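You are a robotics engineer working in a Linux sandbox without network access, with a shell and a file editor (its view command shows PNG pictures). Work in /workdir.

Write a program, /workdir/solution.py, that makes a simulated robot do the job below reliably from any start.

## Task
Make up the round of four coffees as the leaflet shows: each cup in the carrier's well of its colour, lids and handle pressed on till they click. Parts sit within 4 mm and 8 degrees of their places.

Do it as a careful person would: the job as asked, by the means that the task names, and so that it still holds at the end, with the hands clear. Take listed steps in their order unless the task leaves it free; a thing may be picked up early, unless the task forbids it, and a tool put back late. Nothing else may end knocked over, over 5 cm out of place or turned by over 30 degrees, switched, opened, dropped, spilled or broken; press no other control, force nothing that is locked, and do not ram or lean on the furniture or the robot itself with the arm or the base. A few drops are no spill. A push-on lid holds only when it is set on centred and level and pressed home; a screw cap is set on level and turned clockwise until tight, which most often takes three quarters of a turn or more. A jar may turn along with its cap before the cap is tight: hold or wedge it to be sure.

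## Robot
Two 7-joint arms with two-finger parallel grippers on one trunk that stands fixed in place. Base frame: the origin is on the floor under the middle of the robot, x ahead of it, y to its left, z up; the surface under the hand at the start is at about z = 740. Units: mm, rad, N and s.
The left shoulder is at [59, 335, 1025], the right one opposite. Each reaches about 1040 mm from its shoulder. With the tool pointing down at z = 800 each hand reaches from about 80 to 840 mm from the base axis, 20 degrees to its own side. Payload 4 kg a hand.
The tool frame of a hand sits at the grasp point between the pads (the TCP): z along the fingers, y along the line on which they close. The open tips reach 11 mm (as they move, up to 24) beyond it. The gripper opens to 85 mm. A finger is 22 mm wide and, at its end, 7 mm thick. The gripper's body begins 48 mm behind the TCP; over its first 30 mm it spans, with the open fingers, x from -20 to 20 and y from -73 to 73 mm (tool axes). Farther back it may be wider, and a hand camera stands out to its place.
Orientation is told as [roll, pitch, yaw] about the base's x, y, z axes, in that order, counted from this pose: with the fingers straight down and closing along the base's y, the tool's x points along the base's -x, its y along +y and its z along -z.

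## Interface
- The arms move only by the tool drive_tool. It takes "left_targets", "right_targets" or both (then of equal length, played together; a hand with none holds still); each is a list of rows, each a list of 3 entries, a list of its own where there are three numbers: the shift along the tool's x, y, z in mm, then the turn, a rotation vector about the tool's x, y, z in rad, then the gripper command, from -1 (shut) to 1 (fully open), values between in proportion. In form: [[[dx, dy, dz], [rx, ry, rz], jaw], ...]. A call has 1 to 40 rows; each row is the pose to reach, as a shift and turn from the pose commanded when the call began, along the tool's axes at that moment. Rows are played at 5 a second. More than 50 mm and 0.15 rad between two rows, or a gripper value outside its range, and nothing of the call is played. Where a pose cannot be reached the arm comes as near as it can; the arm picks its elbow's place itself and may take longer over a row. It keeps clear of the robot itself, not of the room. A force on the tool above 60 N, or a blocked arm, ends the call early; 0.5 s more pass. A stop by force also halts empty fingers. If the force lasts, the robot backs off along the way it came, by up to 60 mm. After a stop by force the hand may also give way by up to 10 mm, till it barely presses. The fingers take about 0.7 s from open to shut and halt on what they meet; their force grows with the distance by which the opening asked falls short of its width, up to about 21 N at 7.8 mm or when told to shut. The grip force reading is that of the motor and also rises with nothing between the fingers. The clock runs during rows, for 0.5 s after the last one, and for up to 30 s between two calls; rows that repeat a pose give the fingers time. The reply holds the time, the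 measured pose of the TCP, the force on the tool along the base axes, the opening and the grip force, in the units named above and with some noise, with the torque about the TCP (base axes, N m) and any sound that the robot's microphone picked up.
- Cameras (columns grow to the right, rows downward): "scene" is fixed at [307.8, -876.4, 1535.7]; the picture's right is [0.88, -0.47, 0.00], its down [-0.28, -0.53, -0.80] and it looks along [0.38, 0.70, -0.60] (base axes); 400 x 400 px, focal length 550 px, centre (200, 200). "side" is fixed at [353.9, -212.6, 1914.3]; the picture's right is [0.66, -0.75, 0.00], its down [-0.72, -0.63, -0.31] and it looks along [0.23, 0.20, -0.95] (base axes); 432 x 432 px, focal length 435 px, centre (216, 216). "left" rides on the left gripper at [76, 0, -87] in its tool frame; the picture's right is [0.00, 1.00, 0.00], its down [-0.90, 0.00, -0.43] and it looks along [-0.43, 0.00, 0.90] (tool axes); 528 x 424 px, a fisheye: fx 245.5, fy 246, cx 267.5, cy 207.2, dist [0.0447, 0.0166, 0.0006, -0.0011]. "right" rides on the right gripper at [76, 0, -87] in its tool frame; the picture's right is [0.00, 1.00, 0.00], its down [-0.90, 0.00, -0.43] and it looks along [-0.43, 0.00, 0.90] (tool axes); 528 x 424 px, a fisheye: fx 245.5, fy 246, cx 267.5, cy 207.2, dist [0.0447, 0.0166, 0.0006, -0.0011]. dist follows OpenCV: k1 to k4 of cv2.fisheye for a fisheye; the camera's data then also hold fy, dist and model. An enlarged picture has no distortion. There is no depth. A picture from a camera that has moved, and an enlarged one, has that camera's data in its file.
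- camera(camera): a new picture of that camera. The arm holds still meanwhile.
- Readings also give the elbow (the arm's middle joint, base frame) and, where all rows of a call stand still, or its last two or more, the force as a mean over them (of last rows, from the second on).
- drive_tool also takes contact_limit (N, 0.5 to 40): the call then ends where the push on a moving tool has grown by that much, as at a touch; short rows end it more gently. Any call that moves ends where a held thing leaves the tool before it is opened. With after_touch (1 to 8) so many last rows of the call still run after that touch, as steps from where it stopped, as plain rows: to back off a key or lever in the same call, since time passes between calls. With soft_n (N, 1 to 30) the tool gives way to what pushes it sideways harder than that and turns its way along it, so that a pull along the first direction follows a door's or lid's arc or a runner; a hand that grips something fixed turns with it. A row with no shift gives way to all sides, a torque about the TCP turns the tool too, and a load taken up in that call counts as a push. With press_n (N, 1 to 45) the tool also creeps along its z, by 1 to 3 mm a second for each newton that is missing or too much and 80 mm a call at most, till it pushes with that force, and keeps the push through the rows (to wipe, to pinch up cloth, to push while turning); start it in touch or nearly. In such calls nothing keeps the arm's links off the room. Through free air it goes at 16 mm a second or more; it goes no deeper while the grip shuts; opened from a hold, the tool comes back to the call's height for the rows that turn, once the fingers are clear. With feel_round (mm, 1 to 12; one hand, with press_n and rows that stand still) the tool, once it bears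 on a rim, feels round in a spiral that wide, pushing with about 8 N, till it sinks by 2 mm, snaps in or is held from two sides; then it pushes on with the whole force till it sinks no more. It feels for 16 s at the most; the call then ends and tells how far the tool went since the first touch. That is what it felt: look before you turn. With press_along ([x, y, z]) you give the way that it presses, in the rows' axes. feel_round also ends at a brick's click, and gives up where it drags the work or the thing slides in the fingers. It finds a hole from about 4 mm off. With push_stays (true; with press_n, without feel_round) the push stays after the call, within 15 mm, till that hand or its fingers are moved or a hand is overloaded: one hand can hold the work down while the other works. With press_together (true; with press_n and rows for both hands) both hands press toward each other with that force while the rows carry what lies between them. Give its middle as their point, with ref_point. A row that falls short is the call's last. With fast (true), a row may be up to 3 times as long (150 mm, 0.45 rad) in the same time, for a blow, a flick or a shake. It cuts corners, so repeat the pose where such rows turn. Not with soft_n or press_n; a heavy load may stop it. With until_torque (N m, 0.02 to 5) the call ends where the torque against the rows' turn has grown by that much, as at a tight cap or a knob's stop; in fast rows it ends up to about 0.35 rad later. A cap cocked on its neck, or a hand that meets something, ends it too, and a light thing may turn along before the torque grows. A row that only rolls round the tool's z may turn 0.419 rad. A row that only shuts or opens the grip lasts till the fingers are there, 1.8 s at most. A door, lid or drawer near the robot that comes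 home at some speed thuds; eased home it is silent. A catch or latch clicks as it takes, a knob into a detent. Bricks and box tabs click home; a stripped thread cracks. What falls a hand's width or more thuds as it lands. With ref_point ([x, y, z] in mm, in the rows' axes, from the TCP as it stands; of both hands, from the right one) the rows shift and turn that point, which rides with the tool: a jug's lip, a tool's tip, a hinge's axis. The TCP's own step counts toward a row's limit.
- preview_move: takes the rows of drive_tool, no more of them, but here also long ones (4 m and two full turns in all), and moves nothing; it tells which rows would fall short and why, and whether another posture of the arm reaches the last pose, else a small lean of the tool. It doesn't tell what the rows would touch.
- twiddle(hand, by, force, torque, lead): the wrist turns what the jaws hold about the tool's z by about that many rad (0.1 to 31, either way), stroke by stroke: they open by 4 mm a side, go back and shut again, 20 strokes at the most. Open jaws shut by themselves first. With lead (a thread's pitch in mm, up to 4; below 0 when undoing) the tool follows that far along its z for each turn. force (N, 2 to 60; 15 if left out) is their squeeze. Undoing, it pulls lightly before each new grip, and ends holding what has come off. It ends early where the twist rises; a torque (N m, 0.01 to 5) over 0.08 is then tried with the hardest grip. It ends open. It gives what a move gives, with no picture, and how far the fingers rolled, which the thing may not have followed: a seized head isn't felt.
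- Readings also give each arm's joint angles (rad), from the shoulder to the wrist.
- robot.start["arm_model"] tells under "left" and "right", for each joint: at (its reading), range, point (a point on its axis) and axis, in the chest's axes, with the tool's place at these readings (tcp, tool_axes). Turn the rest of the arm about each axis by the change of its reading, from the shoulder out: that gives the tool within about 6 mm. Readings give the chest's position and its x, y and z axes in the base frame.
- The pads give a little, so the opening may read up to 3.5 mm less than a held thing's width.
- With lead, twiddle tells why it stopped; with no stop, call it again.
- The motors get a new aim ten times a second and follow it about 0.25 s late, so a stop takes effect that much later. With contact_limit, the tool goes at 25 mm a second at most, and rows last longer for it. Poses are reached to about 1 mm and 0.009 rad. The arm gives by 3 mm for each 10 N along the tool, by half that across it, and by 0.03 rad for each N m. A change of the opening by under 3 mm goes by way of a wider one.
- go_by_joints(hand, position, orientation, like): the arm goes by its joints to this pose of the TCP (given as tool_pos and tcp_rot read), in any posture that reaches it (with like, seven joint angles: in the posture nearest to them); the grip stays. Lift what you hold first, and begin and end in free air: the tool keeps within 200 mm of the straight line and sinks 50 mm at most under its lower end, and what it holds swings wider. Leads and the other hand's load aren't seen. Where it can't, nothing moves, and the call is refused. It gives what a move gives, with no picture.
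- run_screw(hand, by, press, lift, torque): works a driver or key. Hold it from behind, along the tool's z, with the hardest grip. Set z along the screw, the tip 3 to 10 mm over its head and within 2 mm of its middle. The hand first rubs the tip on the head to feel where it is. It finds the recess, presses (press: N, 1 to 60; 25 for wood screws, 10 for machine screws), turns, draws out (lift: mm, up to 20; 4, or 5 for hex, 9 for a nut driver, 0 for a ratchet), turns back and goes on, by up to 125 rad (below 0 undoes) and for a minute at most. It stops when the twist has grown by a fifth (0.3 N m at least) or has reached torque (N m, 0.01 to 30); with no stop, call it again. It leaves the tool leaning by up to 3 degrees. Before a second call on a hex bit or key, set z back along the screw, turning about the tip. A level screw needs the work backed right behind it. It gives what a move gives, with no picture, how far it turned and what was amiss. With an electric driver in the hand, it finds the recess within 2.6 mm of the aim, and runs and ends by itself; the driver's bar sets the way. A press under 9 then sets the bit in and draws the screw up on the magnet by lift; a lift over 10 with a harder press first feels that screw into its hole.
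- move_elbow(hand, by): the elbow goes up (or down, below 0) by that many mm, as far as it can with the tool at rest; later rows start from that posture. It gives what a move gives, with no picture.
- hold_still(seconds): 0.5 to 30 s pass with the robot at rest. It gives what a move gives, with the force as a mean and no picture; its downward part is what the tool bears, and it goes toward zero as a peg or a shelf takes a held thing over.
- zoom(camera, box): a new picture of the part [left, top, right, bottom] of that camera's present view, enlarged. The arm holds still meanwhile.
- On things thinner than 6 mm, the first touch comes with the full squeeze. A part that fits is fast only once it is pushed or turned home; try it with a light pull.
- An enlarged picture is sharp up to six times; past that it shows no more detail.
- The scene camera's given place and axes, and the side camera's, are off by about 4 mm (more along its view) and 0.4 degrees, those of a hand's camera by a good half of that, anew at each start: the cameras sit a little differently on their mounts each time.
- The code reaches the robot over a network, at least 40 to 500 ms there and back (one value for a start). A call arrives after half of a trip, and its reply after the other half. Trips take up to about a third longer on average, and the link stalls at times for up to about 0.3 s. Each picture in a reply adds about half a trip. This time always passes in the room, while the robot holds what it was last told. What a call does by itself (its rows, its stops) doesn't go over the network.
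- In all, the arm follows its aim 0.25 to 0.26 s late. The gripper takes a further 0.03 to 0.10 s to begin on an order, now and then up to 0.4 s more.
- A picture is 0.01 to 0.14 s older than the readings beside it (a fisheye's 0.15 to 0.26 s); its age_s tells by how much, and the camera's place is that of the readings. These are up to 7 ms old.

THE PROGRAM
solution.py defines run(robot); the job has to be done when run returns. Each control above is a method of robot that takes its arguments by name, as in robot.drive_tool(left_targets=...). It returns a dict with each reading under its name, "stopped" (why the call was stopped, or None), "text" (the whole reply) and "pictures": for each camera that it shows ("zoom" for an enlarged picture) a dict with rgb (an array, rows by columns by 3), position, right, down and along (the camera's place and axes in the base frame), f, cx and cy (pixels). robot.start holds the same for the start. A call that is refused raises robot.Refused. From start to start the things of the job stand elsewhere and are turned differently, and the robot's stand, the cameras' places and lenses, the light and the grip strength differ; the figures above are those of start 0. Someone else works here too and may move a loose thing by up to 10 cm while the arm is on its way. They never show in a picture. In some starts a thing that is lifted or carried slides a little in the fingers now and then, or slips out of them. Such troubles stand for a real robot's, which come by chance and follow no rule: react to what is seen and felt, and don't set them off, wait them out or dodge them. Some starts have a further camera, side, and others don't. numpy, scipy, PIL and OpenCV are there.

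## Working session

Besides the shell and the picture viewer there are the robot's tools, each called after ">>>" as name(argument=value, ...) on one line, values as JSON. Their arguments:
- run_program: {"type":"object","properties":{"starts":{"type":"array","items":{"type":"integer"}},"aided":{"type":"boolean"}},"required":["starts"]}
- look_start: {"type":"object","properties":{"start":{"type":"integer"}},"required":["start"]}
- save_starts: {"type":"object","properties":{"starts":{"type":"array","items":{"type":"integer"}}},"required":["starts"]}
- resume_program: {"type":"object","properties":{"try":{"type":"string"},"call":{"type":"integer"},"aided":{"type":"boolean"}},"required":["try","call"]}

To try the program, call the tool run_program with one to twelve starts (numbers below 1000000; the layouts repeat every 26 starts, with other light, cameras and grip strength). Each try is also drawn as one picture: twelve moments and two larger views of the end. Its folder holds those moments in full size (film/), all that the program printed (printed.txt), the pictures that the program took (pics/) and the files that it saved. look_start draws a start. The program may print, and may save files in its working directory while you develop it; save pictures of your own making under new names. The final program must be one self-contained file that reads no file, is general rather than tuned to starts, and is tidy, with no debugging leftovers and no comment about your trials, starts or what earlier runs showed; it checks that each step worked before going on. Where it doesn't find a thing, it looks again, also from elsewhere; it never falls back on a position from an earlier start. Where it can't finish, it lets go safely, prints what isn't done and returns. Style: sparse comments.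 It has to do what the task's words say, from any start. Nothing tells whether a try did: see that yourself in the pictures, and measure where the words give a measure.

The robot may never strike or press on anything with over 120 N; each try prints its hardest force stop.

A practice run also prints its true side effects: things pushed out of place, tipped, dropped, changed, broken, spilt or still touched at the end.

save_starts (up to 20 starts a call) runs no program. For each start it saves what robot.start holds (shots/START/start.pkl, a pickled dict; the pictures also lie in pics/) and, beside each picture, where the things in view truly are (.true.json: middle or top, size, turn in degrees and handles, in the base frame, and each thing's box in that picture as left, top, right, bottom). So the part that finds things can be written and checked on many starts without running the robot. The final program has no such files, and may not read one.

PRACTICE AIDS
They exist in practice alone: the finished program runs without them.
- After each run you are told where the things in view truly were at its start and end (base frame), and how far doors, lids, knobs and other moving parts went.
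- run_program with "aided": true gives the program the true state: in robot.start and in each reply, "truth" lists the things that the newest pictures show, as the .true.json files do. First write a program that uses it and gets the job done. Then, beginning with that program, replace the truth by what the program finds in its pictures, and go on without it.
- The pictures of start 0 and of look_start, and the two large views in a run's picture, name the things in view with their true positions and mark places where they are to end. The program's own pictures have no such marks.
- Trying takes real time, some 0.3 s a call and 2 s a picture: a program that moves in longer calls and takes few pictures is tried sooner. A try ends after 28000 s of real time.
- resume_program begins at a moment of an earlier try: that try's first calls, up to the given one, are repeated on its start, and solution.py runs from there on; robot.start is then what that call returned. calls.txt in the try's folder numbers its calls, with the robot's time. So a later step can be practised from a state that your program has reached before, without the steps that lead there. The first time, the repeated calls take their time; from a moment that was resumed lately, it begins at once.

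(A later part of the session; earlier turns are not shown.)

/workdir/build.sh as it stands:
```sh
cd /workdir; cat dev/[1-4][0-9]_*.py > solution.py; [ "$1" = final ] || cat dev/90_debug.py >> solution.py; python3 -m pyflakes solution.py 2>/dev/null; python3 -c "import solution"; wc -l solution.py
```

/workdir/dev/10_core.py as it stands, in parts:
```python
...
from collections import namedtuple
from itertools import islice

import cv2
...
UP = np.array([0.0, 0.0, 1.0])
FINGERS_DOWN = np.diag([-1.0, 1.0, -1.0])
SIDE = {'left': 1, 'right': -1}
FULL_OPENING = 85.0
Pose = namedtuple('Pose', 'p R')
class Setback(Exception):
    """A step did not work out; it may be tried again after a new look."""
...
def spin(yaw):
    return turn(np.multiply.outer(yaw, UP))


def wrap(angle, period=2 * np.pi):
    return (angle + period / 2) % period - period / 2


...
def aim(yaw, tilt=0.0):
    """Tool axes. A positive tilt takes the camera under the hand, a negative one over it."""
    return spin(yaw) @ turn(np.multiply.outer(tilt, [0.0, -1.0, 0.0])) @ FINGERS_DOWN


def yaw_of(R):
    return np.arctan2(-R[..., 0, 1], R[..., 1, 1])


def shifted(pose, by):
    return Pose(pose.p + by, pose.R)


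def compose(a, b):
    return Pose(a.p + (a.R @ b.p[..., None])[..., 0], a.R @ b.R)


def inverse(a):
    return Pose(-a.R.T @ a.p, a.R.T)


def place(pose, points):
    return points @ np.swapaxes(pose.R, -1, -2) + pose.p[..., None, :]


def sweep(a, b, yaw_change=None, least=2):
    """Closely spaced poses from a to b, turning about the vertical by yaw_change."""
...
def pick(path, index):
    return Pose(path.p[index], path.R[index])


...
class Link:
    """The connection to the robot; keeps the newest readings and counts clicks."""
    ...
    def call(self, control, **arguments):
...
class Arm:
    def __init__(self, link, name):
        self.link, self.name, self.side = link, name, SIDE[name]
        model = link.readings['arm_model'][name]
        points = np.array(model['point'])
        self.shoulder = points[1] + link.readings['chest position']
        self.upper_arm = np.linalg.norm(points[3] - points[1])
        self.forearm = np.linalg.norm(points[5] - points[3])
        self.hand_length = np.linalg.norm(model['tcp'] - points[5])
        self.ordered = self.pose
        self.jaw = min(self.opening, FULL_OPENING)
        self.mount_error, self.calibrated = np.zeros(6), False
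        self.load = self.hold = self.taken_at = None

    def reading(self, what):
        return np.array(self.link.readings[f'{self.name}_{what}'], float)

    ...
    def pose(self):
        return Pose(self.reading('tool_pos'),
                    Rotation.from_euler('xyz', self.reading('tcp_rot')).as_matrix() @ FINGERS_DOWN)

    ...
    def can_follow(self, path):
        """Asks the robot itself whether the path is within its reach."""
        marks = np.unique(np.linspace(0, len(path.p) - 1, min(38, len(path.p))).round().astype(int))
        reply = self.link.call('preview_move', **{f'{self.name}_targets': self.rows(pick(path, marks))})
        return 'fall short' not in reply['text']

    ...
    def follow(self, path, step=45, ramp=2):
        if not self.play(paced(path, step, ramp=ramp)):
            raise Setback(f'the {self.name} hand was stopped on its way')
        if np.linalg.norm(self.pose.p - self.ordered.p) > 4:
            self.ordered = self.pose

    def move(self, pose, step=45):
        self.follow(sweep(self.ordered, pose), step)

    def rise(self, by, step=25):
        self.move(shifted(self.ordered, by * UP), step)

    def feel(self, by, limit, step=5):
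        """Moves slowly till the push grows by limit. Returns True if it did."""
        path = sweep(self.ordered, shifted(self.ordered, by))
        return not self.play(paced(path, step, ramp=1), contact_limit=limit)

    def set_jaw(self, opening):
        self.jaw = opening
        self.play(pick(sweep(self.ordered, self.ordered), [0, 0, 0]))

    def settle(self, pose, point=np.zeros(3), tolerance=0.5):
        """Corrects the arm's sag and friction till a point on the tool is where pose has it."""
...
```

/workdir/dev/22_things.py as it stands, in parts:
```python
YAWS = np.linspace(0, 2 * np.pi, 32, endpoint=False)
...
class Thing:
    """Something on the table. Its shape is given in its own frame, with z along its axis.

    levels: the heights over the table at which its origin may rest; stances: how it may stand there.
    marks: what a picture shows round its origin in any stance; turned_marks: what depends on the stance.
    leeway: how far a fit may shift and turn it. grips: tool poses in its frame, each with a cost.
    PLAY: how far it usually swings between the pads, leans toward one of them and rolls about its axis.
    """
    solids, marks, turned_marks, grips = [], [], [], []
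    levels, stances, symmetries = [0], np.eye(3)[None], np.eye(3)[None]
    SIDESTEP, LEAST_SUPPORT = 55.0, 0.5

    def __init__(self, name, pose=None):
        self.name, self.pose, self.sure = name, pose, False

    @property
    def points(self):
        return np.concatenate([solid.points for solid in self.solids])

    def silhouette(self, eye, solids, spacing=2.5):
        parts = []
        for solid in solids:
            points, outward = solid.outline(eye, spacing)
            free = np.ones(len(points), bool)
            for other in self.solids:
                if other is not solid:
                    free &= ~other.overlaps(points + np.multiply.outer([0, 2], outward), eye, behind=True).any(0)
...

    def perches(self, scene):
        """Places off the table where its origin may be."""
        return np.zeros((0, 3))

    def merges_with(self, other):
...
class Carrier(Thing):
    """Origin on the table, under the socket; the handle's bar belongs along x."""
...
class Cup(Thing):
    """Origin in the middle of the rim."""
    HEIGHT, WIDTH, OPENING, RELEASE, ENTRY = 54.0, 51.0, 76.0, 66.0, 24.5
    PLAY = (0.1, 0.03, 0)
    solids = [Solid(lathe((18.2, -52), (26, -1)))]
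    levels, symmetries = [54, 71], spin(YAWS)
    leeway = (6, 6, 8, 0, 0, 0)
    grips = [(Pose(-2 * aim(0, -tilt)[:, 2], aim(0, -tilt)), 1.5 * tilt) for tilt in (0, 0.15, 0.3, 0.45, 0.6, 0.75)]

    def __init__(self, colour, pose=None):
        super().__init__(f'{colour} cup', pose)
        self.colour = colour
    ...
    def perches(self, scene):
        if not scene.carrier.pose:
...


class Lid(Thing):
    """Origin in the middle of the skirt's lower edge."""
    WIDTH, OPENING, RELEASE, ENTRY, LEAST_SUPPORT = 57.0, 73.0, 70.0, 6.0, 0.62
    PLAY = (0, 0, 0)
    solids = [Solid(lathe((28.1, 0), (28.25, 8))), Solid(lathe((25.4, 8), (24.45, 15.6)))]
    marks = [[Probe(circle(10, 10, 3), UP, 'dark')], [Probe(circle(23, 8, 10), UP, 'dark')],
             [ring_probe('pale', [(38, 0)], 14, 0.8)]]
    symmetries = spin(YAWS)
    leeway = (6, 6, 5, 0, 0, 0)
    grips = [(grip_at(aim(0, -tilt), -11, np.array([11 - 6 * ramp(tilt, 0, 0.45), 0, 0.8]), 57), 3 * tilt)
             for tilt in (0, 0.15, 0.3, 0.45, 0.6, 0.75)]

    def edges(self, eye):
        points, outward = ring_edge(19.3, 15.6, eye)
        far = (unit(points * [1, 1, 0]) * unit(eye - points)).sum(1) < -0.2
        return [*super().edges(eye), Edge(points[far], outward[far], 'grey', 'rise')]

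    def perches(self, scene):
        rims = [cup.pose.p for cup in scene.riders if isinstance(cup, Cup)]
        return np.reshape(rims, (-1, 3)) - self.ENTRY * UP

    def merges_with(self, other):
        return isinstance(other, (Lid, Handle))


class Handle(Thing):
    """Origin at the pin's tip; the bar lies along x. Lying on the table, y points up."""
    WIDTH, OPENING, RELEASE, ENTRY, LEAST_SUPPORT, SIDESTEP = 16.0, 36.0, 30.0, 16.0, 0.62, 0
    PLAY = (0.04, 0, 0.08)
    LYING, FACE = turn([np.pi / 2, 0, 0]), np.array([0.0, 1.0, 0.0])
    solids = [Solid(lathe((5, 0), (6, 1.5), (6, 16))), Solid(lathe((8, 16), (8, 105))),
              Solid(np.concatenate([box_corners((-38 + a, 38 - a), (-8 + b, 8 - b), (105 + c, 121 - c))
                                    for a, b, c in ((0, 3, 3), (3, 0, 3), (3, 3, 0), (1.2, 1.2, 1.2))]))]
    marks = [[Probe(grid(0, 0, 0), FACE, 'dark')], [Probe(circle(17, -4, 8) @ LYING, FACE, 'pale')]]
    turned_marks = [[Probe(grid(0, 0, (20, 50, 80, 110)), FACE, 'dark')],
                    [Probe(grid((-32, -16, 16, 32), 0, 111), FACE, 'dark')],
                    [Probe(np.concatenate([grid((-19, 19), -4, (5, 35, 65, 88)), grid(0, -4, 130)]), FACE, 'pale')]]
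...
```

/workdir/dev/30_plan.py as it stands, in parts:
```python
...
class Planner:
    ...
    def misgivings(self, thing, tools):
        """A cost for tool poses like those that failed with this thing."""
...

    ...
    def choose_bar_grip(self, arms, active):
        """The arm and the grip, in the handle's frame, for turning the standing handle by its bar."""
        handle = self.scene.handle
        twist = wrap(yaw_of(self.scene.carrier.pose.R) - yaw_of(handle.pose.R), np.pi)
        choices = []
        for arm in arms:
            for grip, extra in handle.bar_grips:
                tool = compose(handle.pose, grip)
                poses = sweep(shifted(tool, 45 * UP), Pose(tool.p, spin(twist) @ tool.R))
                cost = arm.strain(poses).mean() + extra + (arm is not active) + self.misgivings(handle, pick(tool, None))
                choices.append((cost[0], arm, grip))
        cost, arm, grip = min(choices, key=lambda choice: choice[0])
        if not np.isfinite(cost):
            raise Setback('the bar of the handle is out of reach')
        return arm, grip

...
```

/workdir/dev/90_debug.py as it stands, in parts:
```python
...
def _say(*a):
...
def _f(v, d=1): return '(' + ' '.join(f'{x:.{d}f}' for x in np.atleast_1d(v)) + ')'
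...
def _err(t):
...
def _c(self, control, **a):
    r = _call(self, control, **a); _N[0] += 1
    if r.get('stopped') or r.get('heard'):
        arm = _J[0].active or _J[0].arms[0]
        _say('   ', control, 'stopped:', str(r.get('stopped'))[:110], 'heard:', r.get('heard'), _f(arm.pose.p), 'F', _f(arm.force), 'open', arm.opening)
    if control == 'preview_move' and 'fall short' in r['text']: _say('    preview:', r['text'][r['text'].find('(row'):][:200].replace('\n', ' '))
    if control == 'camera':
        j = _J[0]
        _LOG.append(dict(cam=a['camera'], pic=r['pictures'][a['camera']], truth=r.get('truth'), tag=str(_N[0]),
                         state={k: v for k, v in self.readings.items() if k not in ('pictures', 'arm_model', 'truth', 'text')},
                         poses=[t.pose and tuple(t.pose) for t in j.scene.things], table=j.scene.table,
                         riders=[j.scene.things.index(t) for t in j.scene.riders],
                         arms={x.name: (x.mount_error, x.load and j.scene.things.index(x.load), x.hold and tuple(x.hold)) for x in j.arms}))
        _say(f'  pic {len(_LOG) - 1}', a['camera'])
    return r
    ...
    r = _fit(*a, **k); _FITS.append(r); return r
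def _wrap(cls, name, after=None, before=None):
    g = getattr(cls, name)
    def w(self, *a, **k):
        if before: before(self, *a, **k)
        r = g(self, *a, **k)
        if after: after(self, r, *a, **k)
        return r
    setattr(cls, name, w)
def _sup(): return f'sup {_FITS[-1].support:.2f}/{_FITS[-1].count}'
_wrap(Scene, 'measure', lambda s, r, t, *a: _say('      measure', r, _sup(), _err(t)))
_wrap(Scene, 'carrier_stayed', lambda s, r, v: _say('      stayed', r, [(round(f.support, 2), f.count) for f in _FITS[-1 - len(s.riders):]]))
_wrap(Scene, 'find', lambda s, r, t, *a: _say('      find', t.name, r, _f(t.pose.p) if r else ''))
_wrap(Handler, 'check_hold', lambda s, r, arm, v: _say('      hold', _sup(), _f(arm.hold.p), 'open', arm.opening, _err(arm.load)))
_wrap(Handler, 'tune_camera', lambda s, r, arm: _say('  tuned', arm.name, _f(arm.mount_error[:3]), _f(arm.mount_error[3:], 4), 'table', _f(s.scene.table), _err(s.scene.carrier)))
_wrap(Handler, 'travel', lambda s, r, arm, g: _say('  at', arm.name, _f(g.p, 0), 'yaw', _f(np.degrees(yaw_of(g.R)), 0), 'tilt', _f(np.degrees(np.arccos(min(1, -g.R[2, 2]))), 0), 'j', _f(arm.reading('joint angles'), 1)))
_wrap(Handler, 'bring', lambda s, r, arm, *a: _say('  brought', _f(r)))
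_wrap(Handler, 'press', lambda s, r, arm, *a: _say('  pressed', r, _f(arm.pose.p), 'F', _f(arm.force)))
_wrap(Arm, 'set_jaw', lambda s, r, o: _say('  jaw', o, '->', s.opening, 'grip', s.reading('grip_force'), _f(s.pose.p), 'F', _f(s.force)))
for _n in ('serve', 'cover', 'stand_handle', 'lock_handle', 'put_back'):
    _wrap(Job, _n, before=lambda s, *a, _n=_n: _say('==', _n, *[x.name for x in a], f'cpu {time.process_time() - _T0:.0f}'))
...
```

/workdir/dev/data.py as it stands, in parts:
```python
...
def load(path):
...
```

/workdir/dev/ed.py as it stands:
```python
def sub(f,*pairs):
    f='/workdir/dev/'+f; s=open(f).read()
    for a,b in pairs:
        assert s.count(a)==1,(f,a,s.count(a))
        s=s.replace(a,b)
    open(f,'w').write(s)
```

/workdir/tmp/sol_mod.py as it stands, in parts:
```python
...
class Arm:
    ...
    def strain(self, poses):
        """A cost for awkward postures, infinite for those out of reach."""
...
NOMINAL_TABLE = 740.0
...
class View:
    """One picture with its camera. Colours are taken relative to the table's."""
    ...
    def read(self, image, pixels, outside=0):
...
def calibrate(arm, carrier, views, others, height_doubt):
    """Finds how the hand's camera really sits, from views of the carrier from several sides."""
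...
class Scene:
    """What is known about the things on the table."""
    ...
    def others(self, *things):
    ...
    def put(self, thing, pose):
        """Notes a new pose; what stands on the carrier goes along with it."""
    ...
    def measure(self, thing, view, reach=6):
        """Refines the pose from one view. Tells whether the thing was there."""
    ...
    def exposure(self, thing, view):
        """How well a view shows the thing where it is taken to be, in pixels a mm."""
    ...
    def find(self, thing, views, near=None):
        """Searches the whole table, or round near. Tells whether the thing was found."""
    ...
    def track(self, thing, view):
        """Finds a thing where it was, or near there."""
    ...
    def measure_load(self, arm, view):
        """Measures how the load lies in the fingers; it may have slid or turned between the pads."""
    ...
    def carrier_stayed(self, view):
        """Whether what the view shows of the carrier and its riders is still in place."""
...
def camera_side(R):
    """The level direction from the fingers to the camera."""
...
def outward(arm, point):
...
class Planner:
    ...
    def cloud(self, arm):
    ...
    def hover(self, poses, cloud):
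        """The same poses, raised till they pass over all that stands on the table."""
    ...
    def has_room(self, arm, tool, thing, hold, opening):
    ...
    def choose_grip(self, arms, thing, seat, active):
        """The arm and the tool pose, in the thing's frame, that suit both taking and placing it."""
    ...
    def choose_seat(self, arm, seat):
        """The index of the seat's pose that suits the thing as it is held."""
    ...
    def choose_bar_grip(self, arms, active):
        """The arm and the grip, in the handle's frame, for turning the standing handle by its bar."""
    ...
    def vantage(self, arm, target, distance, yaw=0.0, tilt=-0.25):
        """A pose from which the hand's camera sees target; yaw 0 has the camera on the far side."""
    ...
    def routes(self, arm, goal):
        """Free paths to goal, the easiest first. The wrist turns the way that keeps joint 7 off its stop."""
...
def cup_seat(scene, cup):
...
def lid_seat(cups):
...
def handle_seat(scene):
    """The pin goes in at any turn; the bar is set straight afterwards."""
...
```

```bash
cd /workdir && export PYTHONPATH=dev:$PYTHONPATH OMP_NUM_THREADS=1 OPENBLAS_NUM_THREADS=1 && cat > dev/40_job.py <<'E'


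LOOKOUTS = np.array([(620, -280), (570, 220), (790, 280), (430, 10), (860, -330), (430, -350), (430, 360), (760, -10)])
NUDGES = np.array([(0, 0), (1.8, 0), (-1.8, 0), (0, 1.6), (0, -1.6), (3.5, 0), (-3.5, 0),
                   (2, 2), (-2, 2), (-2, -2), (2, -2)])
ELBOW_UP = [-0.41, 0.4, 0.0, 1.5, 0.0, 1.25, 0.3]
TRIES = 9


class Handler:
    """Looks, travels, takes and brings."""

    def __init__(self, robot):
        self.link = Link(robot)
        self.arms = [Arm(self.link, name) for name in SIDE]
        self.scene = Scene()
        self.planner = Planner(self.scene)
        self.active = None

    def lift_clear(self, arm):
        above = self.planner.hover(arm.ordered, self.planner.cloud(arm))
        if above.p[2] > arm.ordered.p[2] + 1:
            arm.follow(sweep(arm.ordered, above), 20, 3)

    def route(self, arm, goal):
        return next((path for path in islice(self.planner.routes(arm, goal), 5) if arm.can_follow(path)), None)

    def travel(self, arm, goal):
        self.lift_clear(arm)
        path = self.route(arm, goal)
        if path is None:
            self.unwind(arm)
            path = self.route(arm, goal)
        if path is None:
            self.planner.grudges.append((arm.load, goal))
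            raise Setback(f'the {arm.name} hand finds no free way')
        arm.follow(path, *((30, 3) if arm.load else (45, 2)))

    def unwind(self, arm):
        """Brings the arm back to its usual posture; a full cup has to stay where it is meanwhile."""
        if isinstance(arm.load, Cup):
            self.link.call('move_elbow', hand=arm.name, by=200)
        else:
            arm.move(shifted(arm.ordered, 110 * UP - 50 * outward(arm, arm.ordered.p)))
            arm.go_by_joints(arm.resting_place, ELBOW_UP)

    def engage(self, arm):
        if arm is not self.active:
            other = next(other for other in self.arms if other is not arm)
            self.travel(other, other.resting_place)
            self.active = arm

    def look(self, arm):
        self.link.call('hold_still', seconds=0.7)
        view = View(self.link.call('camera', camera=arm.name)['pictures'][arm.name], arm)
        self.scene.views = [*self.scene.views[-1:], view]
        if arm.lost_load:
            raise Setback(f'the {arm.load.name} slipped out')
        if arm.load:
            self.scene.measure_load(arm, view)
        return view

    def look_at(self, arm, spot, distance, **how):
        self.engage(arm)
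        self.travel(arm, self.planner.vantage(arm, np.array([*spot[:2], self.scene.table]), distance, **how))
        return self.look(arm)

    def sight(self, arm, thing, allowed):
        """Measures a thing anew; it must not have gone farther than allowed."""
        before, view = thing.pose, self.look(arm)
        if not self.scene.track(thing, view):
            raise Setback(f'the {thing.name} is not where it was')
        if np.linalg.norm((thing.pose.p - before.p)[:2]) > allowed:
            raise Setback(f'the {thing.name} has moved')
        return view

    def check_carrier(self, arm):
        if not self.scene.carrier_stayed(self.look(arm)):
            self.scene.carrier.sure = False
            raise Setback('the carrier has moved')

    def watch_neighbours(self, view, *known):
        for thing in self.scene.others(self.scene.leaflet, *self.scene.riders, *known):
            if self.scene.exposure(thing, view) > 0.6:
                self.scene.track(thing, view)

    def search(self, things, spots, earlier=()):
        """Looks from one place after another till the things are found."""
        for spot in spots:
            missing, absent = [thing for thing in things if not thing.sure], set()
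            if not missing:
                break
            arm = next((arm for arm in self.arms if arm.load), self.arms[int(spot[1] < 0)])
            try:
                view = self.look_at(arm, spot, 390)
            except Setback:
                if arm.lost_load:
                    raise
                continue
            for thing in missing:
                if thing.name not in absent and not self.scene.find(thing, [view, *earlier]):
                    absent.add(thing.name)

    def require(self, thing):
        spots = LOOKOUTS
        if thing.pose:
            last = thing.pose.p[:2]
            spots = [last, *sorted(LOOKOUTS, key=lambda spot: np.linalg.norm(spot - last))]
        self.search([thing], spots)
        if not thing.sure:
            raise Setback(f'the {thing.name} was not found')

    def tune_camera(self, arm):
        scene = self.scene
        self.require(scene.carrier)
        views = []
        for distance, yaw, tilt in ((300, -1.5, -0.1), (230, 0, -0.5), (220, 1.5, 0)):
            views.append(self.look_at(arm, scene.carrier.pose.p, distance, yaw=yaw, tilt=tilt))
            if not scene.track(scene.carrier, views[-1]):
                raise Setback('the carrier is not where it was')
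        result = calibrate(arm, scene.carrier, views, scene.others(scene.carrier), 4)
        if abs(result.pose.p[2] - NOMINAL_TABLE) < 2.5:
            result = calibrate(arm, scene.carrier, views, scene.others(scene.carrier), 0.1)
        if result.support < 0.5:
            arm.mount_error = np.zeros(6)
            raise Setback('the views of the carrier do not agree')
        share = 1 / (1 + sum(other.calibrated for other in self.arms))
        scene.table += share * (result.pose.p[2] - scene.table)
        scene.put(scene.carrier, Pose(np.array([*result.pose.p[:2], scene.table]), result.pose.R))
        arm.calibrated = True

    def approach(self, arm, tool, opening):
        """Takes the open hand over a tool pose."""
        self.engage(arm)
        self.lift_clear(arm)
        arm.jaw = opening
        self.travel(arm, self.planner.hover(tool, self.planner.cloud(arm)))

    def lower(self, arm, thing, tool, gap):
        """Feels its way straight down to gap over the tool pose."""
        arm.move(self.planner.hover(tool, self.planner.cloud(arm)), 20)
        if arm.feel(tool.p + gap * UP - arm.ordered.p, 3):
            self.planner.grudges.append((thing, tool))
            raise Setback(f'the {arm.name} hand met something on its way down')

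    def grip(self, arm, thing, tool):
        arm.settle(tool)
        arm.set_jaw(0)
        if abs(arm.opening - thing.WIDTH) > 4:
            thing.sure = False
            self.planner.grudges.append((thing, tool))
            raise Setback(f'the fingers missed the {thing.name}')

    def take(self, thing, seat):
        """Picks a thing up with a grip that suits its seat, unless it is held already. Returns the arm."""
        if self.active.load is thing:
            return self.active
        self.require(thing)
        arm, grip = self.planner.choose_grip(self.arms, thing, seat, self.active)
        self.approach(arm, compose(thing.pose, grip), thing.OPENING)
        self.watch_neighbours(self.sight(arm, thing, 25), thing)
        tool = compose(thing.pose, grip)
        if not self.planner.has_room(arm, tool, thing, inverse(grip), thing.OPENING):
            raise Setback(f'there is no room to grip the {thing.name} this way')
        self.lower(arm, thing, tool, 3)
        self.sight(arm, thing, 6)
        self.grip(arm, thing, compose(thing.pose, grip))
        hold = compose(inverse(arm.pose), thing.pose)
        arm.load, arm.hold, arm.taken_from, arm.setbacks = thing, Pose(hold.p * [1, 0, 1], hold.R), thing.pose, 0
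        self.lift_clear(arm)
        self.look(arm)
        return arm

    def bring(self, arm, seat_of, index):
        """Carries the load to its seat and lets it in. seat_of gives the seat as it is known at the time."""
        thing, scene = arm.load, self.scene

        def tool():
            return compose(pick(seat_of().poses, index), inverse(arm.hold))

        def above():
            return self.planner.hover(tool(), self.planner.cloud(arm))

        if thing.SIDESTEP:
            self.travel(arm, shifted(above(), -thing.SIDESTEP * camera_side(tool().R)))
        else:
            self.travel(arm, self.planner.vantage(arm, scene.carrier.pose.p, 260))
        view = self.sight(arm, scene.carrier, 25)
        self.watch_neighbours(view, thing, scene.carrier)
        for rider in scene.riders:
            scene.measure(rider, view, 3)
        if not self.planner.has_room(arm, tool(), thing, arm.hold, thing.RELEASE):
            raise Setback(f'there is no room to place the {thing.name} this way')
        self.travel(arm, above())
        self.lower(arm, thing, tool(), thing.ENTRY + 9)
        self.check_carrier(arm)
        self.insert(arm, tool())

    def insert(self, arm, tool):
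        """Lowers the load into its seat; where it lands on the seat's rim, tries a little to the side."""
        thing = arm.load
        for nudge in NUDGES[:thing.NUDGES]:
            arm.settle(shifted(tool, spin(yaw_of(tool.R)) @ [*nudge, thing.ENTRY + 5]), arm.hold.p)
            touched = arm.feel((thing.DEPTH - thing.ENTRY - 5) * UP, thing.TOUCH, 2.5)
            if arm.lost_load:
                raise Setback(f'the {thing.name} slipped out')
            if arm.pose.p[2] - tool.p[2] < thing.SEATED:
                if not touched and thing.DEPTH < 0:
                    raise Setback(f'there was nothing under the {thing.name}')
                return
            arm.rise(4, 10)
        raise Setback(f'the {thing.name} did not go into its place')

    def press(self, arm, forces, clicks):
        """Pushes down, harder each time, till there has been a click more than so many."""
        for force in forces:
            if self.link.clicks > clicks or not arm.feel(-(0.5 * force + 8) * UP, force, 2.5):
                break
            arm.move(arm.pose, 10)
        return self.link.clicks > clicks

    def release(self, arm):
        thing = arm.load
        thing.pose = compose(arm.pose, arm.hold)
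        arm.set_jaw(thing.RELEASE)
        arm.load = None
        if thing is self.scene.handle:
            arm.move(shifted(arm.ordered, -50 * arm.ordered.R[:, 2]), 20)
        else:
            thing.pose = Pose(thing.pose.p, np.eye(3))

    def put_back(self, arm):
        thing = arm.load
        tool = compose(arm.taken_from, inverse(arm.hold))
        self.travel(arm, self.planner.hover(tool, self.planner.cloud(arm)))
        arm.feel(tool.p - 12 * UP - arm.ordered.p, 2.5)
        if arm.lost_load or arm.pose.p[2] - tool.p[2] > 12:
            raise Setback(f'the {thing.name} could not be put back')
        self.release(arm)
        thing.pose, thing.sure = arm.taken_from, False
        self.lift_clear(arm)

    def recover(self):
        """After a setback: notes what was lost, takes the hand up, and puts down what it could not place."""
        self.link.call('hold_still', seconds=0.5)
        arm = self.active
        if arm.lost_load:
            thing, arm.load = arm.load, None
            thing.pose = Pose(np.array([*arm.pose.p[:2], self.scene.table + thing.levels[0]]), thing.stances[0])
            thing.sure = False
        if not arm.load and arm.jaw == 0:
            arm.set_jaw(min(arm.opening + 20, FULL_OPENING))
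        self.lift_clear(arm)
        arm.setbacks += 1
        if arm.load and arm.setbacks % 3 == 0:
            self.put_back(arm)


class Job(Handler):
    def __init__(self, robot):
        super().__init__(robot)
        self.covered = []
        self.clicks_before = 0
        self.locked = False

    def survey(self):
        scene, pictures = self.scene, self.link.robot.start['pictures']
        arms = {arm.name: arm for arm in self.arms}
        views = [View(picture, arms.get(name)) for name, picture in pictures.items()]
        scene.find(scene.leaflet, views)
        self.search([thing for thing in scene.things if thing is not scene.leaflet], LOOKOUTS, views)

    def serve(self, cup):
        scene = self.scene
        self.require(scene.carrier)
        if not self.in_well(cup):
            arm = self.take(cup, cup_seat(scene, cup))
            self.bring(arm, lambda: cup_seat(scene, cup), self.planner.choose_seat(arm, cup_seat(scene, cup)))
            self.check_carrier(arm)
            self.release(arm)
            self.lift_clear(arm)
            scene.track(cup, self.sight(arm, scene.carrier, 150))
        if not self.in_well(cup):
            raise Setback(f'the {cup.name} does not stand in the middle of its well')
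        scene.riders.append(cup)

    def in_well(self, cup):
        if self.active.load is cup:
            return False
        self.require(cup)
        return np.linalg.norm((cup.pose.p - cup_seat(self.scene, cup).poses.p[0]) * [1, 1, 0.5]) < 3.3

    def next_lid(self):
        """The lid in the hand, or else the farthest of those that gave the least trouble."""
        troubles = [thing for thing, _ in self.planner.grudges]
        return self.active.load or min(
            (lid for lid in self.scene.lids if lid not in self.scene.riders),
            key=lambda lid: (not lid.sure, troubles.count(lid), -np.linalg.norm(lid.pose.p) if lid.sure else 0))

    def cover(self):
        scene, lid = self.scene, self.next_lid()
        open_cups = [cup for cup in scene.cups if cup not in self.covered]
        self.require(scene.carrier)
        arm = self.take(lid, lid_seat(open_cups))
        which, index = divmod(self.planner.choose_seat(arm, lid_seat(open_cups)), len(YAWS))
        cup, clicks = open_cups[which], self.link.clicks
        self.bring(arm, lambda: lid_seat([cup]), index)
        if not self.press(arm, (18, 26, 34), clicks):
            raise Setback(f'the lid of the {cup.name} did not click')
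        scene.riders.append(lid)
        self.covered.append(cup)
        self.release(arm)
        lid.pose = pick(lid_seat([cup]).poses, 0)

    def stand_handle(self):
        scene, handle = self.scene, self.scene.handle
        if handle in scene.riders:
            return
        self.require(scene.carrier)
        arm = self.take(handle, handle_seat(scene))
        index = self.planner.choose_seat(arm, handle_seat(scene))
        self.clicks_before = self.link.clicks
        self.bring(arm, lambda: handle_seat(scene), index)
        self.check_carrier(arm)
        scene.riders.append(handle)
        self.release(arm)
        handle.pose = Pose(handle_seat(scene).poses.p[0], spin(yaw_of(handle.pose.R)))

    def lock_handle(self):
        """Grips the bar from above, sets it straight and presses it home."""
        scene, handle = self.scene, self.scene.handle
        if self.link.clicks == self.clicks_before:
            self.require(scene.carrier)
            arm, grip = self.planner.choose_bar_grip(self.arms, self.active)
            self.approach(arm, compose(handle.pose, grip), handle.BAR_OPENING)
            self.sight(arm, scene.carrier, 25)
            self.lower(arm, handle, compose(handle.pose, grip), 2)
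            self.check_carrier(arm)
            self.grip(arm, handle, compose(handle.pose, grip))
            twist = spin(wrap(yaw_of(scene.carrier.pose.R) - yaw_of(handle.pose.R), np.pi))
            handle.pose = Pose(handle.pose.p, twist @ handle.pose.R)
            arm.follow(sweep(arm.ordered, compose(handle.pose, grip)), 10, 3)
            arm.settle(compose(handle.pose, grip))
            if not self.press(arm, (10, 18, 28), self.clicks_before):
                raise Setback('the handle did not click')
            arm.set_jaw(handle.BAR_OPENING)
        self.locked = True

    def attempt(self, step, *arguments):
        for tried in range(TRIES):
            try:
                if tried:
                    self.recover()
                return step(*arguments)
            except Setback as setback:
                if tried == TRIES - 1:
                    raise
                print(f'Trying again: {setback}.')

    def work(self):
        self.survey()
        for arm in sorted(self.arms, key=lambda arm: arm is not self.active):
            self.attempt(self.tune_camera, arm)
        for cup in self.scene.cups:
            self.attempt(self.serve, cup)
        while len(self.covered) < len(self.scene.cups):
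            self.attempt(self.cover)
        self.attempt(self.stand_handle)
        self.attempt(self.lock_handle)

    def withdraw(self):
        arm = self.active
        if arm.load:
            self.put_back(arm)
        self.travel(arm, arm.resting_place)

    def left_undone(self):
        cups = self.scene.cups
        return ([f'the {cup.name} is not in its well' for cup in cups if cup not in self.scene.riders]
                + [f'the {cup.name} has no lid pressed on' for cup in cups if cup not in self.covered]
                + ['the handle is not pressed home'] * (not self.locked))


def run(robot):
    job = Job(robot)
    try:
        job.work()
    except Setback as setback:
        print(f'Giving up: {setback}.')
        with suppress(Setback):
            job.recover()
    with suppress(Setback):
        job.attempt(job.withdraw)
    undone = job.left_undone()
    print(f'Not done: {"; ".join(undone)}.' if undone else 'The round is made up.')
E
python3 - <<'E'
from ed import sub
sub('10_core.py',
("from itertools import islice\n","from contextlib import suppress\nfrom itertools import islice\n"),
("""        self.load = self.hold = self.taken_at = None
""","""        self.resting_place = Pose(np.array([470.0, 540.0 * self.side, 1080.0]), aim(np.pi + 0.4 * self.side))
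        self.load = self.hold = self.taken_from = None
        self.setbacks = 0
"""),
("""    @property
    def force(self):
        return self.reading('ft_force')
""","""    @property
    def lost_load(self):
        return self.load is not None and self.opening < self.load.WIDTH - 8
"""),
("""    def rise(self, by, step=25):
        self.move(shifted(self.ordered, by * UP), step)
""","""    def rise(self, by, step=25):
        self.move(shifted(self.ordered, by * UP), step)

    def go_by_joints(self, pose, like):
        angles = Rotation.from_matrix(pose.R @ FINGERS_DOWN).as_euler('xyz')
        self.link.call('go_by_joints', hand=self.name, position=pose.p.tolist(), orientation=angles.tolist(), like=like)
        self.ordered = self.pose
"""))
sub('22_things.py',
("""    PLAY: how far it usually swings between the pads, leans toward one of them and rolls about its axis.
""","""    PLAY: how far it usually swings between the pads, leans toward one of them and rolls about its axis.
    Heights over its seat: at ENTRY it meets the seat's rim, under SEATED it is in, and it is lowered to DEPTH,
    or till the push is TOUCH. NUDGES: at how many spots that is tried.
"""),
("""    HEIGHT, WIDTH, OPENING, RELEASE, ENTRY = 54.0, 51.0, 76.0, 66.0, 24.5
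""","""    HEIGHT, WIDTH, OPENING, RELEASE = 54.0, 51.0, 76.0, 66.0
    ENTRY, SEATED, DEPTH, TOUCH, NUDGES = 24.5, 5.0, -6.0, 2.5, 1
"""),
("""    WIDTH, OPENING, RELEASE, ENTRY, LEAST_SUPPORT = 57.0, 73.0, 70.0, 6.0, 0.62
""","""    WIDTH, OPENING, RELEASE, LEAST_SUPPORT = 57.0, 73.0, 70.0, 0.62
    ENTRY, SEATED, DEPTH, TOUCH, NUDGES = 6.0, 4.0, -6.0, 2.5, 5
"""),
("""    WIDTH, OPENING, RELEASE, ENTRY, LEAST_SUPPORT, SIDESTEP = 16.0, 36.0, 30.0, 16.0, 0.62, 0
""","""    WIDTH, OPENING, RELEASE, BAR_OPENING, LEAST_SUPPORT, SIDESTEP = 16.0, 36.0, 30.0, 44.0, 0.62, 0
    ENTRY, SEATED, DEPTH, TOUCH, NUDGES = 16.0, 10.0, 2.0, 4.0, 11
"""),
("""    def perches(self, scene):
        return place(scene.carrier.pose, Carrier.SOCKET_FLOOR * UP[None]) if self in scene.riders else super().perches(scene)

""",""))
sub('90_debug.py',
("_f(arm.force), 'open'","_f(arm.reading('ft_force')), 'open'"),
("_wrap(Handler, 'check_hold', lambda s, r, arm, v: _say('      hold', _sup(), _f(arm.hold.p), 'open', arm.opening, _err(arm.load)))",
 "_wrap(Scene, 'measure_load', lambda s, r, arm, v: _say('      hold', f'sup {r.support:.2f}/{r.count}', _f(arm.hold.p), 'open', arm.opening, _err(arm.load)))"),
("_wrap(Handler, 'bring', lambda s, r, arm, *a: _say('  brought', _f(r)))","_wrap(Handler, 'insert', lambda s, r, arm, tool: _say('  inserted', _f(arm.pose.p - tool.p)))\n_wrap(Handler, 'unwind', lambda s, r, arm: _say('  unwound', arm.name, _f(arm.reading('joint angles'), 1)))"),
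("_f(arm.pose.p), 'F', _f(arm.force)))","_f(arm.pose.p), 'F', _f(arm.reading('ft_force'))))"),
("'F', _f(s.force)))","'F', _f(s.reading('ft_force'))))"),
("[(round(f.support, 2), f.count) for","[(float(round(f.support, 2)), f.count) for"),
("'lock_handle', 'put_back'):","'lock_handle', 'put_back', 'withdraw'):"),
("_say('  tuned', arm.name,","_say('  tuned', f'sup {_CAL[-1].support:.2f}', arm.name,"),
("def _wrap(cls","_cal = calibrate; _CAL = []\ndef calibrate(*a):\n    _CAL.append(_cal(*a)); return _CAL[-1]\ndef _wrap(cls"),
)
E
sh build.sh
```

```text
1525 solution.py
```

```bash
cd /workdir && export PYTHONPATH=dev:$PYTHONPATH OMP_NUM_THREADS=1 OPENBLAS_NUM_THREADS=1 && python3 - <<'E'
from ed import sub
sub('40_job.py',
("        self.active = None\n","        self.active = self.arms[0]\n"),
("""            twist = spin(wrap(yaw_of(scene.carrier.pose.R) - yaw_of(handle.pose.R), np.pi))
            handle.pose = Pose(handle.pose.p, twist @ handle.pose.R)
            arm.follow(sweep(arm.ordered, compose(handle.pose, grip)), 10, 3)
            arm.settle(compose(handle.pose, grip))
""","""            turning = handle_turn(scene)
            arm.follow(compose(turning, compose(inverse(handle.pose), arm.ordered)), 10, 3)
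            handle.pose = pick(turning, -1)
"""))
sub('30_plan.py',
("""        twist = wrap(yaw_of(self.scene.carrier.pose.R) - yaw_of(handle.pose.R), np.pi)
""",""),
("""                poses = sweep(shifted(tool, 45 * UP), Pose(tool.p, spin(twist) @ tool.R))
                cost = arm.strain(poses).mean() + extra + (arm is not active) + self.misgivings(handle, pick(tool, None))
                choices.append((cost[0], arm, grip))
""","""                poses = compose(handle_turn(self.scene), grip)
                cost = arm.strain(poses).mean() + arm.strain(shifted(poses, 50 * UP)).mean() + extra
                choices.append((cost + (arm is not active) + self.misgivings(handle, pick(tool, None))[0], arm, grip))
"""))
s=open('dev/30_plan.py').read()
s+='''

def handle_turn(scene):
    """The poses of the standing handle while its bar is set straight."""
    handle = scene.handle.pose
    twists = np.linspace(0, wrap(yaw_of(scene.carrier.pose.R) - yaw_of(handle.R), np.pi), 20)
    return Pose(np.tile(handle.p, (len(twists), 1)), spin(twists) @ handle.R)
'''
open('dev/30_plan.py','w').write(s)
E
sh build.sh
```

```text
1530 solution.py
```

>>> run_program(starts=[0,2,5,12], aided=true)

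```text
start 0: the program ran to its end; ended at 541 s after 409 calls; force stops 0; side effects: none; picture: runs/015_start0/film.png
truly, at the start (base frame, mm): cup carrier middle [672.0, 1.0, 755.0], turned -91.0 degrees; red espresso cup middle [800.0, 215.0, 767.0], turned -83.0 degrees; green espresso cup middle [601.0, 141.0, 767.0], turned -72.0 degrees; blue espresso cup middle [501.0, 34.0, 767.0], turned 42.0 degrees; yellow espresso cup middle [635.0, 320.0, 785.0], turned 62.0 degrees; espresso lid middle [772.0, -179.0, 748.0], turned -179.0 degrees; espresso lid middle [638.0, -220.0, 748.0], turned -32.0 degrees; espresso lid middle [748.0, -403.0, 748.0], turned -131.0 degrees; espresso lid middle [915.0, -269.0, 748.0], turned 106.0 degrees; carrier handle middle [488.0, -196.0, 748.0], turned 17.0 degrees
truly, at the end (base frame, mm): cup carrier middle [673.0, 1.0, 755.0], turned -91.0 degrees; red espresso cup middle [721.0, 46.0, 774.0], turned -93.0 degrees; green espresso cup middle [719.0, -46.0, 774.0], turned -63.0 degrees; blue espresso cup middle [628.0, 49.0, 774.0], turned 53.0 degrees; yellow espresso cup middle [626.0, -43.0, 774.0], turned 32.0 degrees; espresso lid middle [628.0, 49.0, 803.0], turned -157.0 degrees; espresso lid middle [719.0, -46.0, 803.0], turned -22.0 degrees; espresso lid middle [626.0, -43.0, 803.0], turned -94.0 degrees; espresso lid middle [721.0, 46.0, 803.0], turned 154.0 degrees; carrier handle middle [673.0, 1.0, 811.0], turned 89.0 degrees; ring burr middle [575.0, -825.0, 751.0], turned -90.0 degrees
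Trying again: the red cup is not where it was.
Trying again: the lid has moved.
The round is made up.

start 2: the program ran to its end; ended at 601 s after 372 calls; force stops 0; side effects: none; picture: runs/015_start2/film.png
truly, at the start (base frame, mm): cup carrier middle [598.0, 7.0, 755.0], turned -90.0 degrees; red espresso cup middle [479.0, 148.0, 767.0], turned -17.0 degrees; green espresso cup middle [744.0, 101.0, 767.0], turned 105.0 degrees; blue espresso cup middle [437.0, 16.0, 767.0], turned -154.0 degrees; yellow espresso cup middle [506.0, 399.0, 767.0], turned 178.0 degrees; espresso lid middle [788.0, -326.0, 748.0], turned 104.0 degrees; espresso lid middle [530.0, -361.0, 748.0], turned -1.0 degrees; espresso lid middle [741.0, -131.0, 748.0], turned 175.0 degrees; espresso lid middle [613.0, -188.0, 748.0], turned 141.0 degrees; carrier handle middle [445.0, -182.0, 748.0], turned -22.0 degrees
truly, at the end (base frame, mm): cup carrier middle [598.0, 7.0, 755.0], turned -90.0 degrees; red espresso cup middle [643.0, 53.0, 774.0], turned -18.0 degrees; green espresso cup middle [643.0, -39.0, 774.0], turned 91.0 degrees; blue espresso cup middle [552.0, 53.0, 774.0], turned -150.0 degrees; yellow espresso cup middle [551.0, -39.0, 774.0], turned 127.0 degrees; espresso lid middle [643.0, 53.0, 803.0], turned 141.0 degrees; espresso lid middle [643.0, -39.0, 803.0], turned 34.0 degrees; espresso lid middle [551.0, -39.0, 803.0], turned -163.0 degrees; espresso lid middle [552.0, 53.0, 803.0], turned 163.0 degrees; carrier handle middle [598.0, 7.0, 811.0], turned 91.0 degrees; ring burr middle [525.0, -825.0, 751.0], turned -90.0 degrees
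The round is made up.

start 5: the program ran to its end; ended at 550 s after 390 calls; force stops 0; side effects: none; picture: runs/015_start5/film.png
truly, at the start (base frame, mm): cup carrier middle [534.0, -95.0, 755.0], turned -14.0 degrees; red espresso cup middle [559.0, 178.0, 785.0], turned -157.0 degrees; green espresso cup middle [508.0, 312.0, 767.0], turned -155.0 degrees; blue espresso cup middle [656.0, 166.0, 785.0], turned 90.0 degrees; yellow espresso cup middle [666.0, 249.0, 785.0], turned -153.0 degrees; espresso lid middle [700.0, -189.0, 748.0], turned -19.0 degrees; espresso lid middle [627.0, -407.0, 748.0], turned 17.0 degrees; espresso lid middle [704.0, -29.0, 748.0], turned -162.0 degrees; espresso lid middle [634.0, -283.0, 748.0], turned 162.0 degrees; carrier handle middle [479.0, -315.0, 748.0], turned -22.0 degrees
truly, at the end (base frame, mm): cup carrier middle [534.0, -96.0, 755.0], turned -14.0 degrees; red espresso cup middle [501.0, -39.0, 774.0], turned -162.0 degrees; green espresso cup middle [589.0, -63.0, 774.0], turned 168.0 degrees; blue espresso cup middle [477.0, -129.0, 774.0], turned 51.0 degrees; yellow espresso cup middle [567.0, -153.0, 774.0], turned 171.0 degrees; espresso lid middle [501.0, -39.0, 803.0], turned 4.0 degrees; espresso lid middle [477.0, -129.0, 803.0], turned 49.0 degrees; espresso lid middle [589.0, -63.0, 803.0], turned -163.0 degrees; espresso lid middle [567.0, -153.0, 803.0], turned 173.0 degrees; carrier handle middle [534.0, -96.0, 811.0], turned -14.0 degrees
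The round is made up.

start 12: the program ran to its end; ended at 527 s after 391 calls; force stops 0; side effects: none; picture: runs/015_start12/film.png
truly, at the start (base frame, mm): cup carrier middle [414.0, -53.0, 755.0], turned -152.0 degrees; red espresso cup middle [666.0, 302.0, 785.0], turned 174.0 degrees; green espresso cup middle [764.0, 288.0, 767.0], turned -135.0 degrees; blue espresso cup middle [676.0, 221.0, 785.0], turned 122.0 degrees; yellow espresso cup middle [456.0, 149.0, 767.0], turned 98.0 degrees; espresso lid middle [652.0, -3.0, 748.0], turned -53.0 degrees; espresso lid middle [888.0, -313.0, 748.0], turned -74.0 degrees; espresso lid middle [533.0, -301.0, 748.0], turned 173.0 degrees; espresso lid middle [653.0, -404.0, 748.0], turned 93.0 degrees; carrier handle middle [662.0, -278.0, 748.0], turned 12.0 degrees; leaflet middle [889.0, -29.0, 873.0], turned -83.0 degrees
truly, at the end (base frame, mm): cup carrier middle [414.0, -53.0, 755.0], turned -152.0 degrees; red espresso cup middle [477.0, -71.0, 774.0], turned 135.0 degrees; green espresso cup middle [395.0, -115.0, 774.0], turned 177.0 degrees; blue espresso cup middle [434.0, 9.0, 774.0], turned 92.0 degrees; yellow espresso cup middle [353.0, -34.0, 774.0], turned 71.0 degrees; espresso lid middle [353.0, -34.0, 803.0], turned -41.0 degrees; espresso lid middle [434.0, 9.0, 803.0], turned 14.0 degrees; espresso lid middle [395.0, -115.0, 803.0], turned -150.0 degrees; espresso lid middle [477.0, -71.0, 803.0], turned 129.0 degrees; carrier handle middle [414.0, -53.0, 811.0], turned 28.0 degrees
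Trying again: the blue cup is not where it was.
The round is made up.
```

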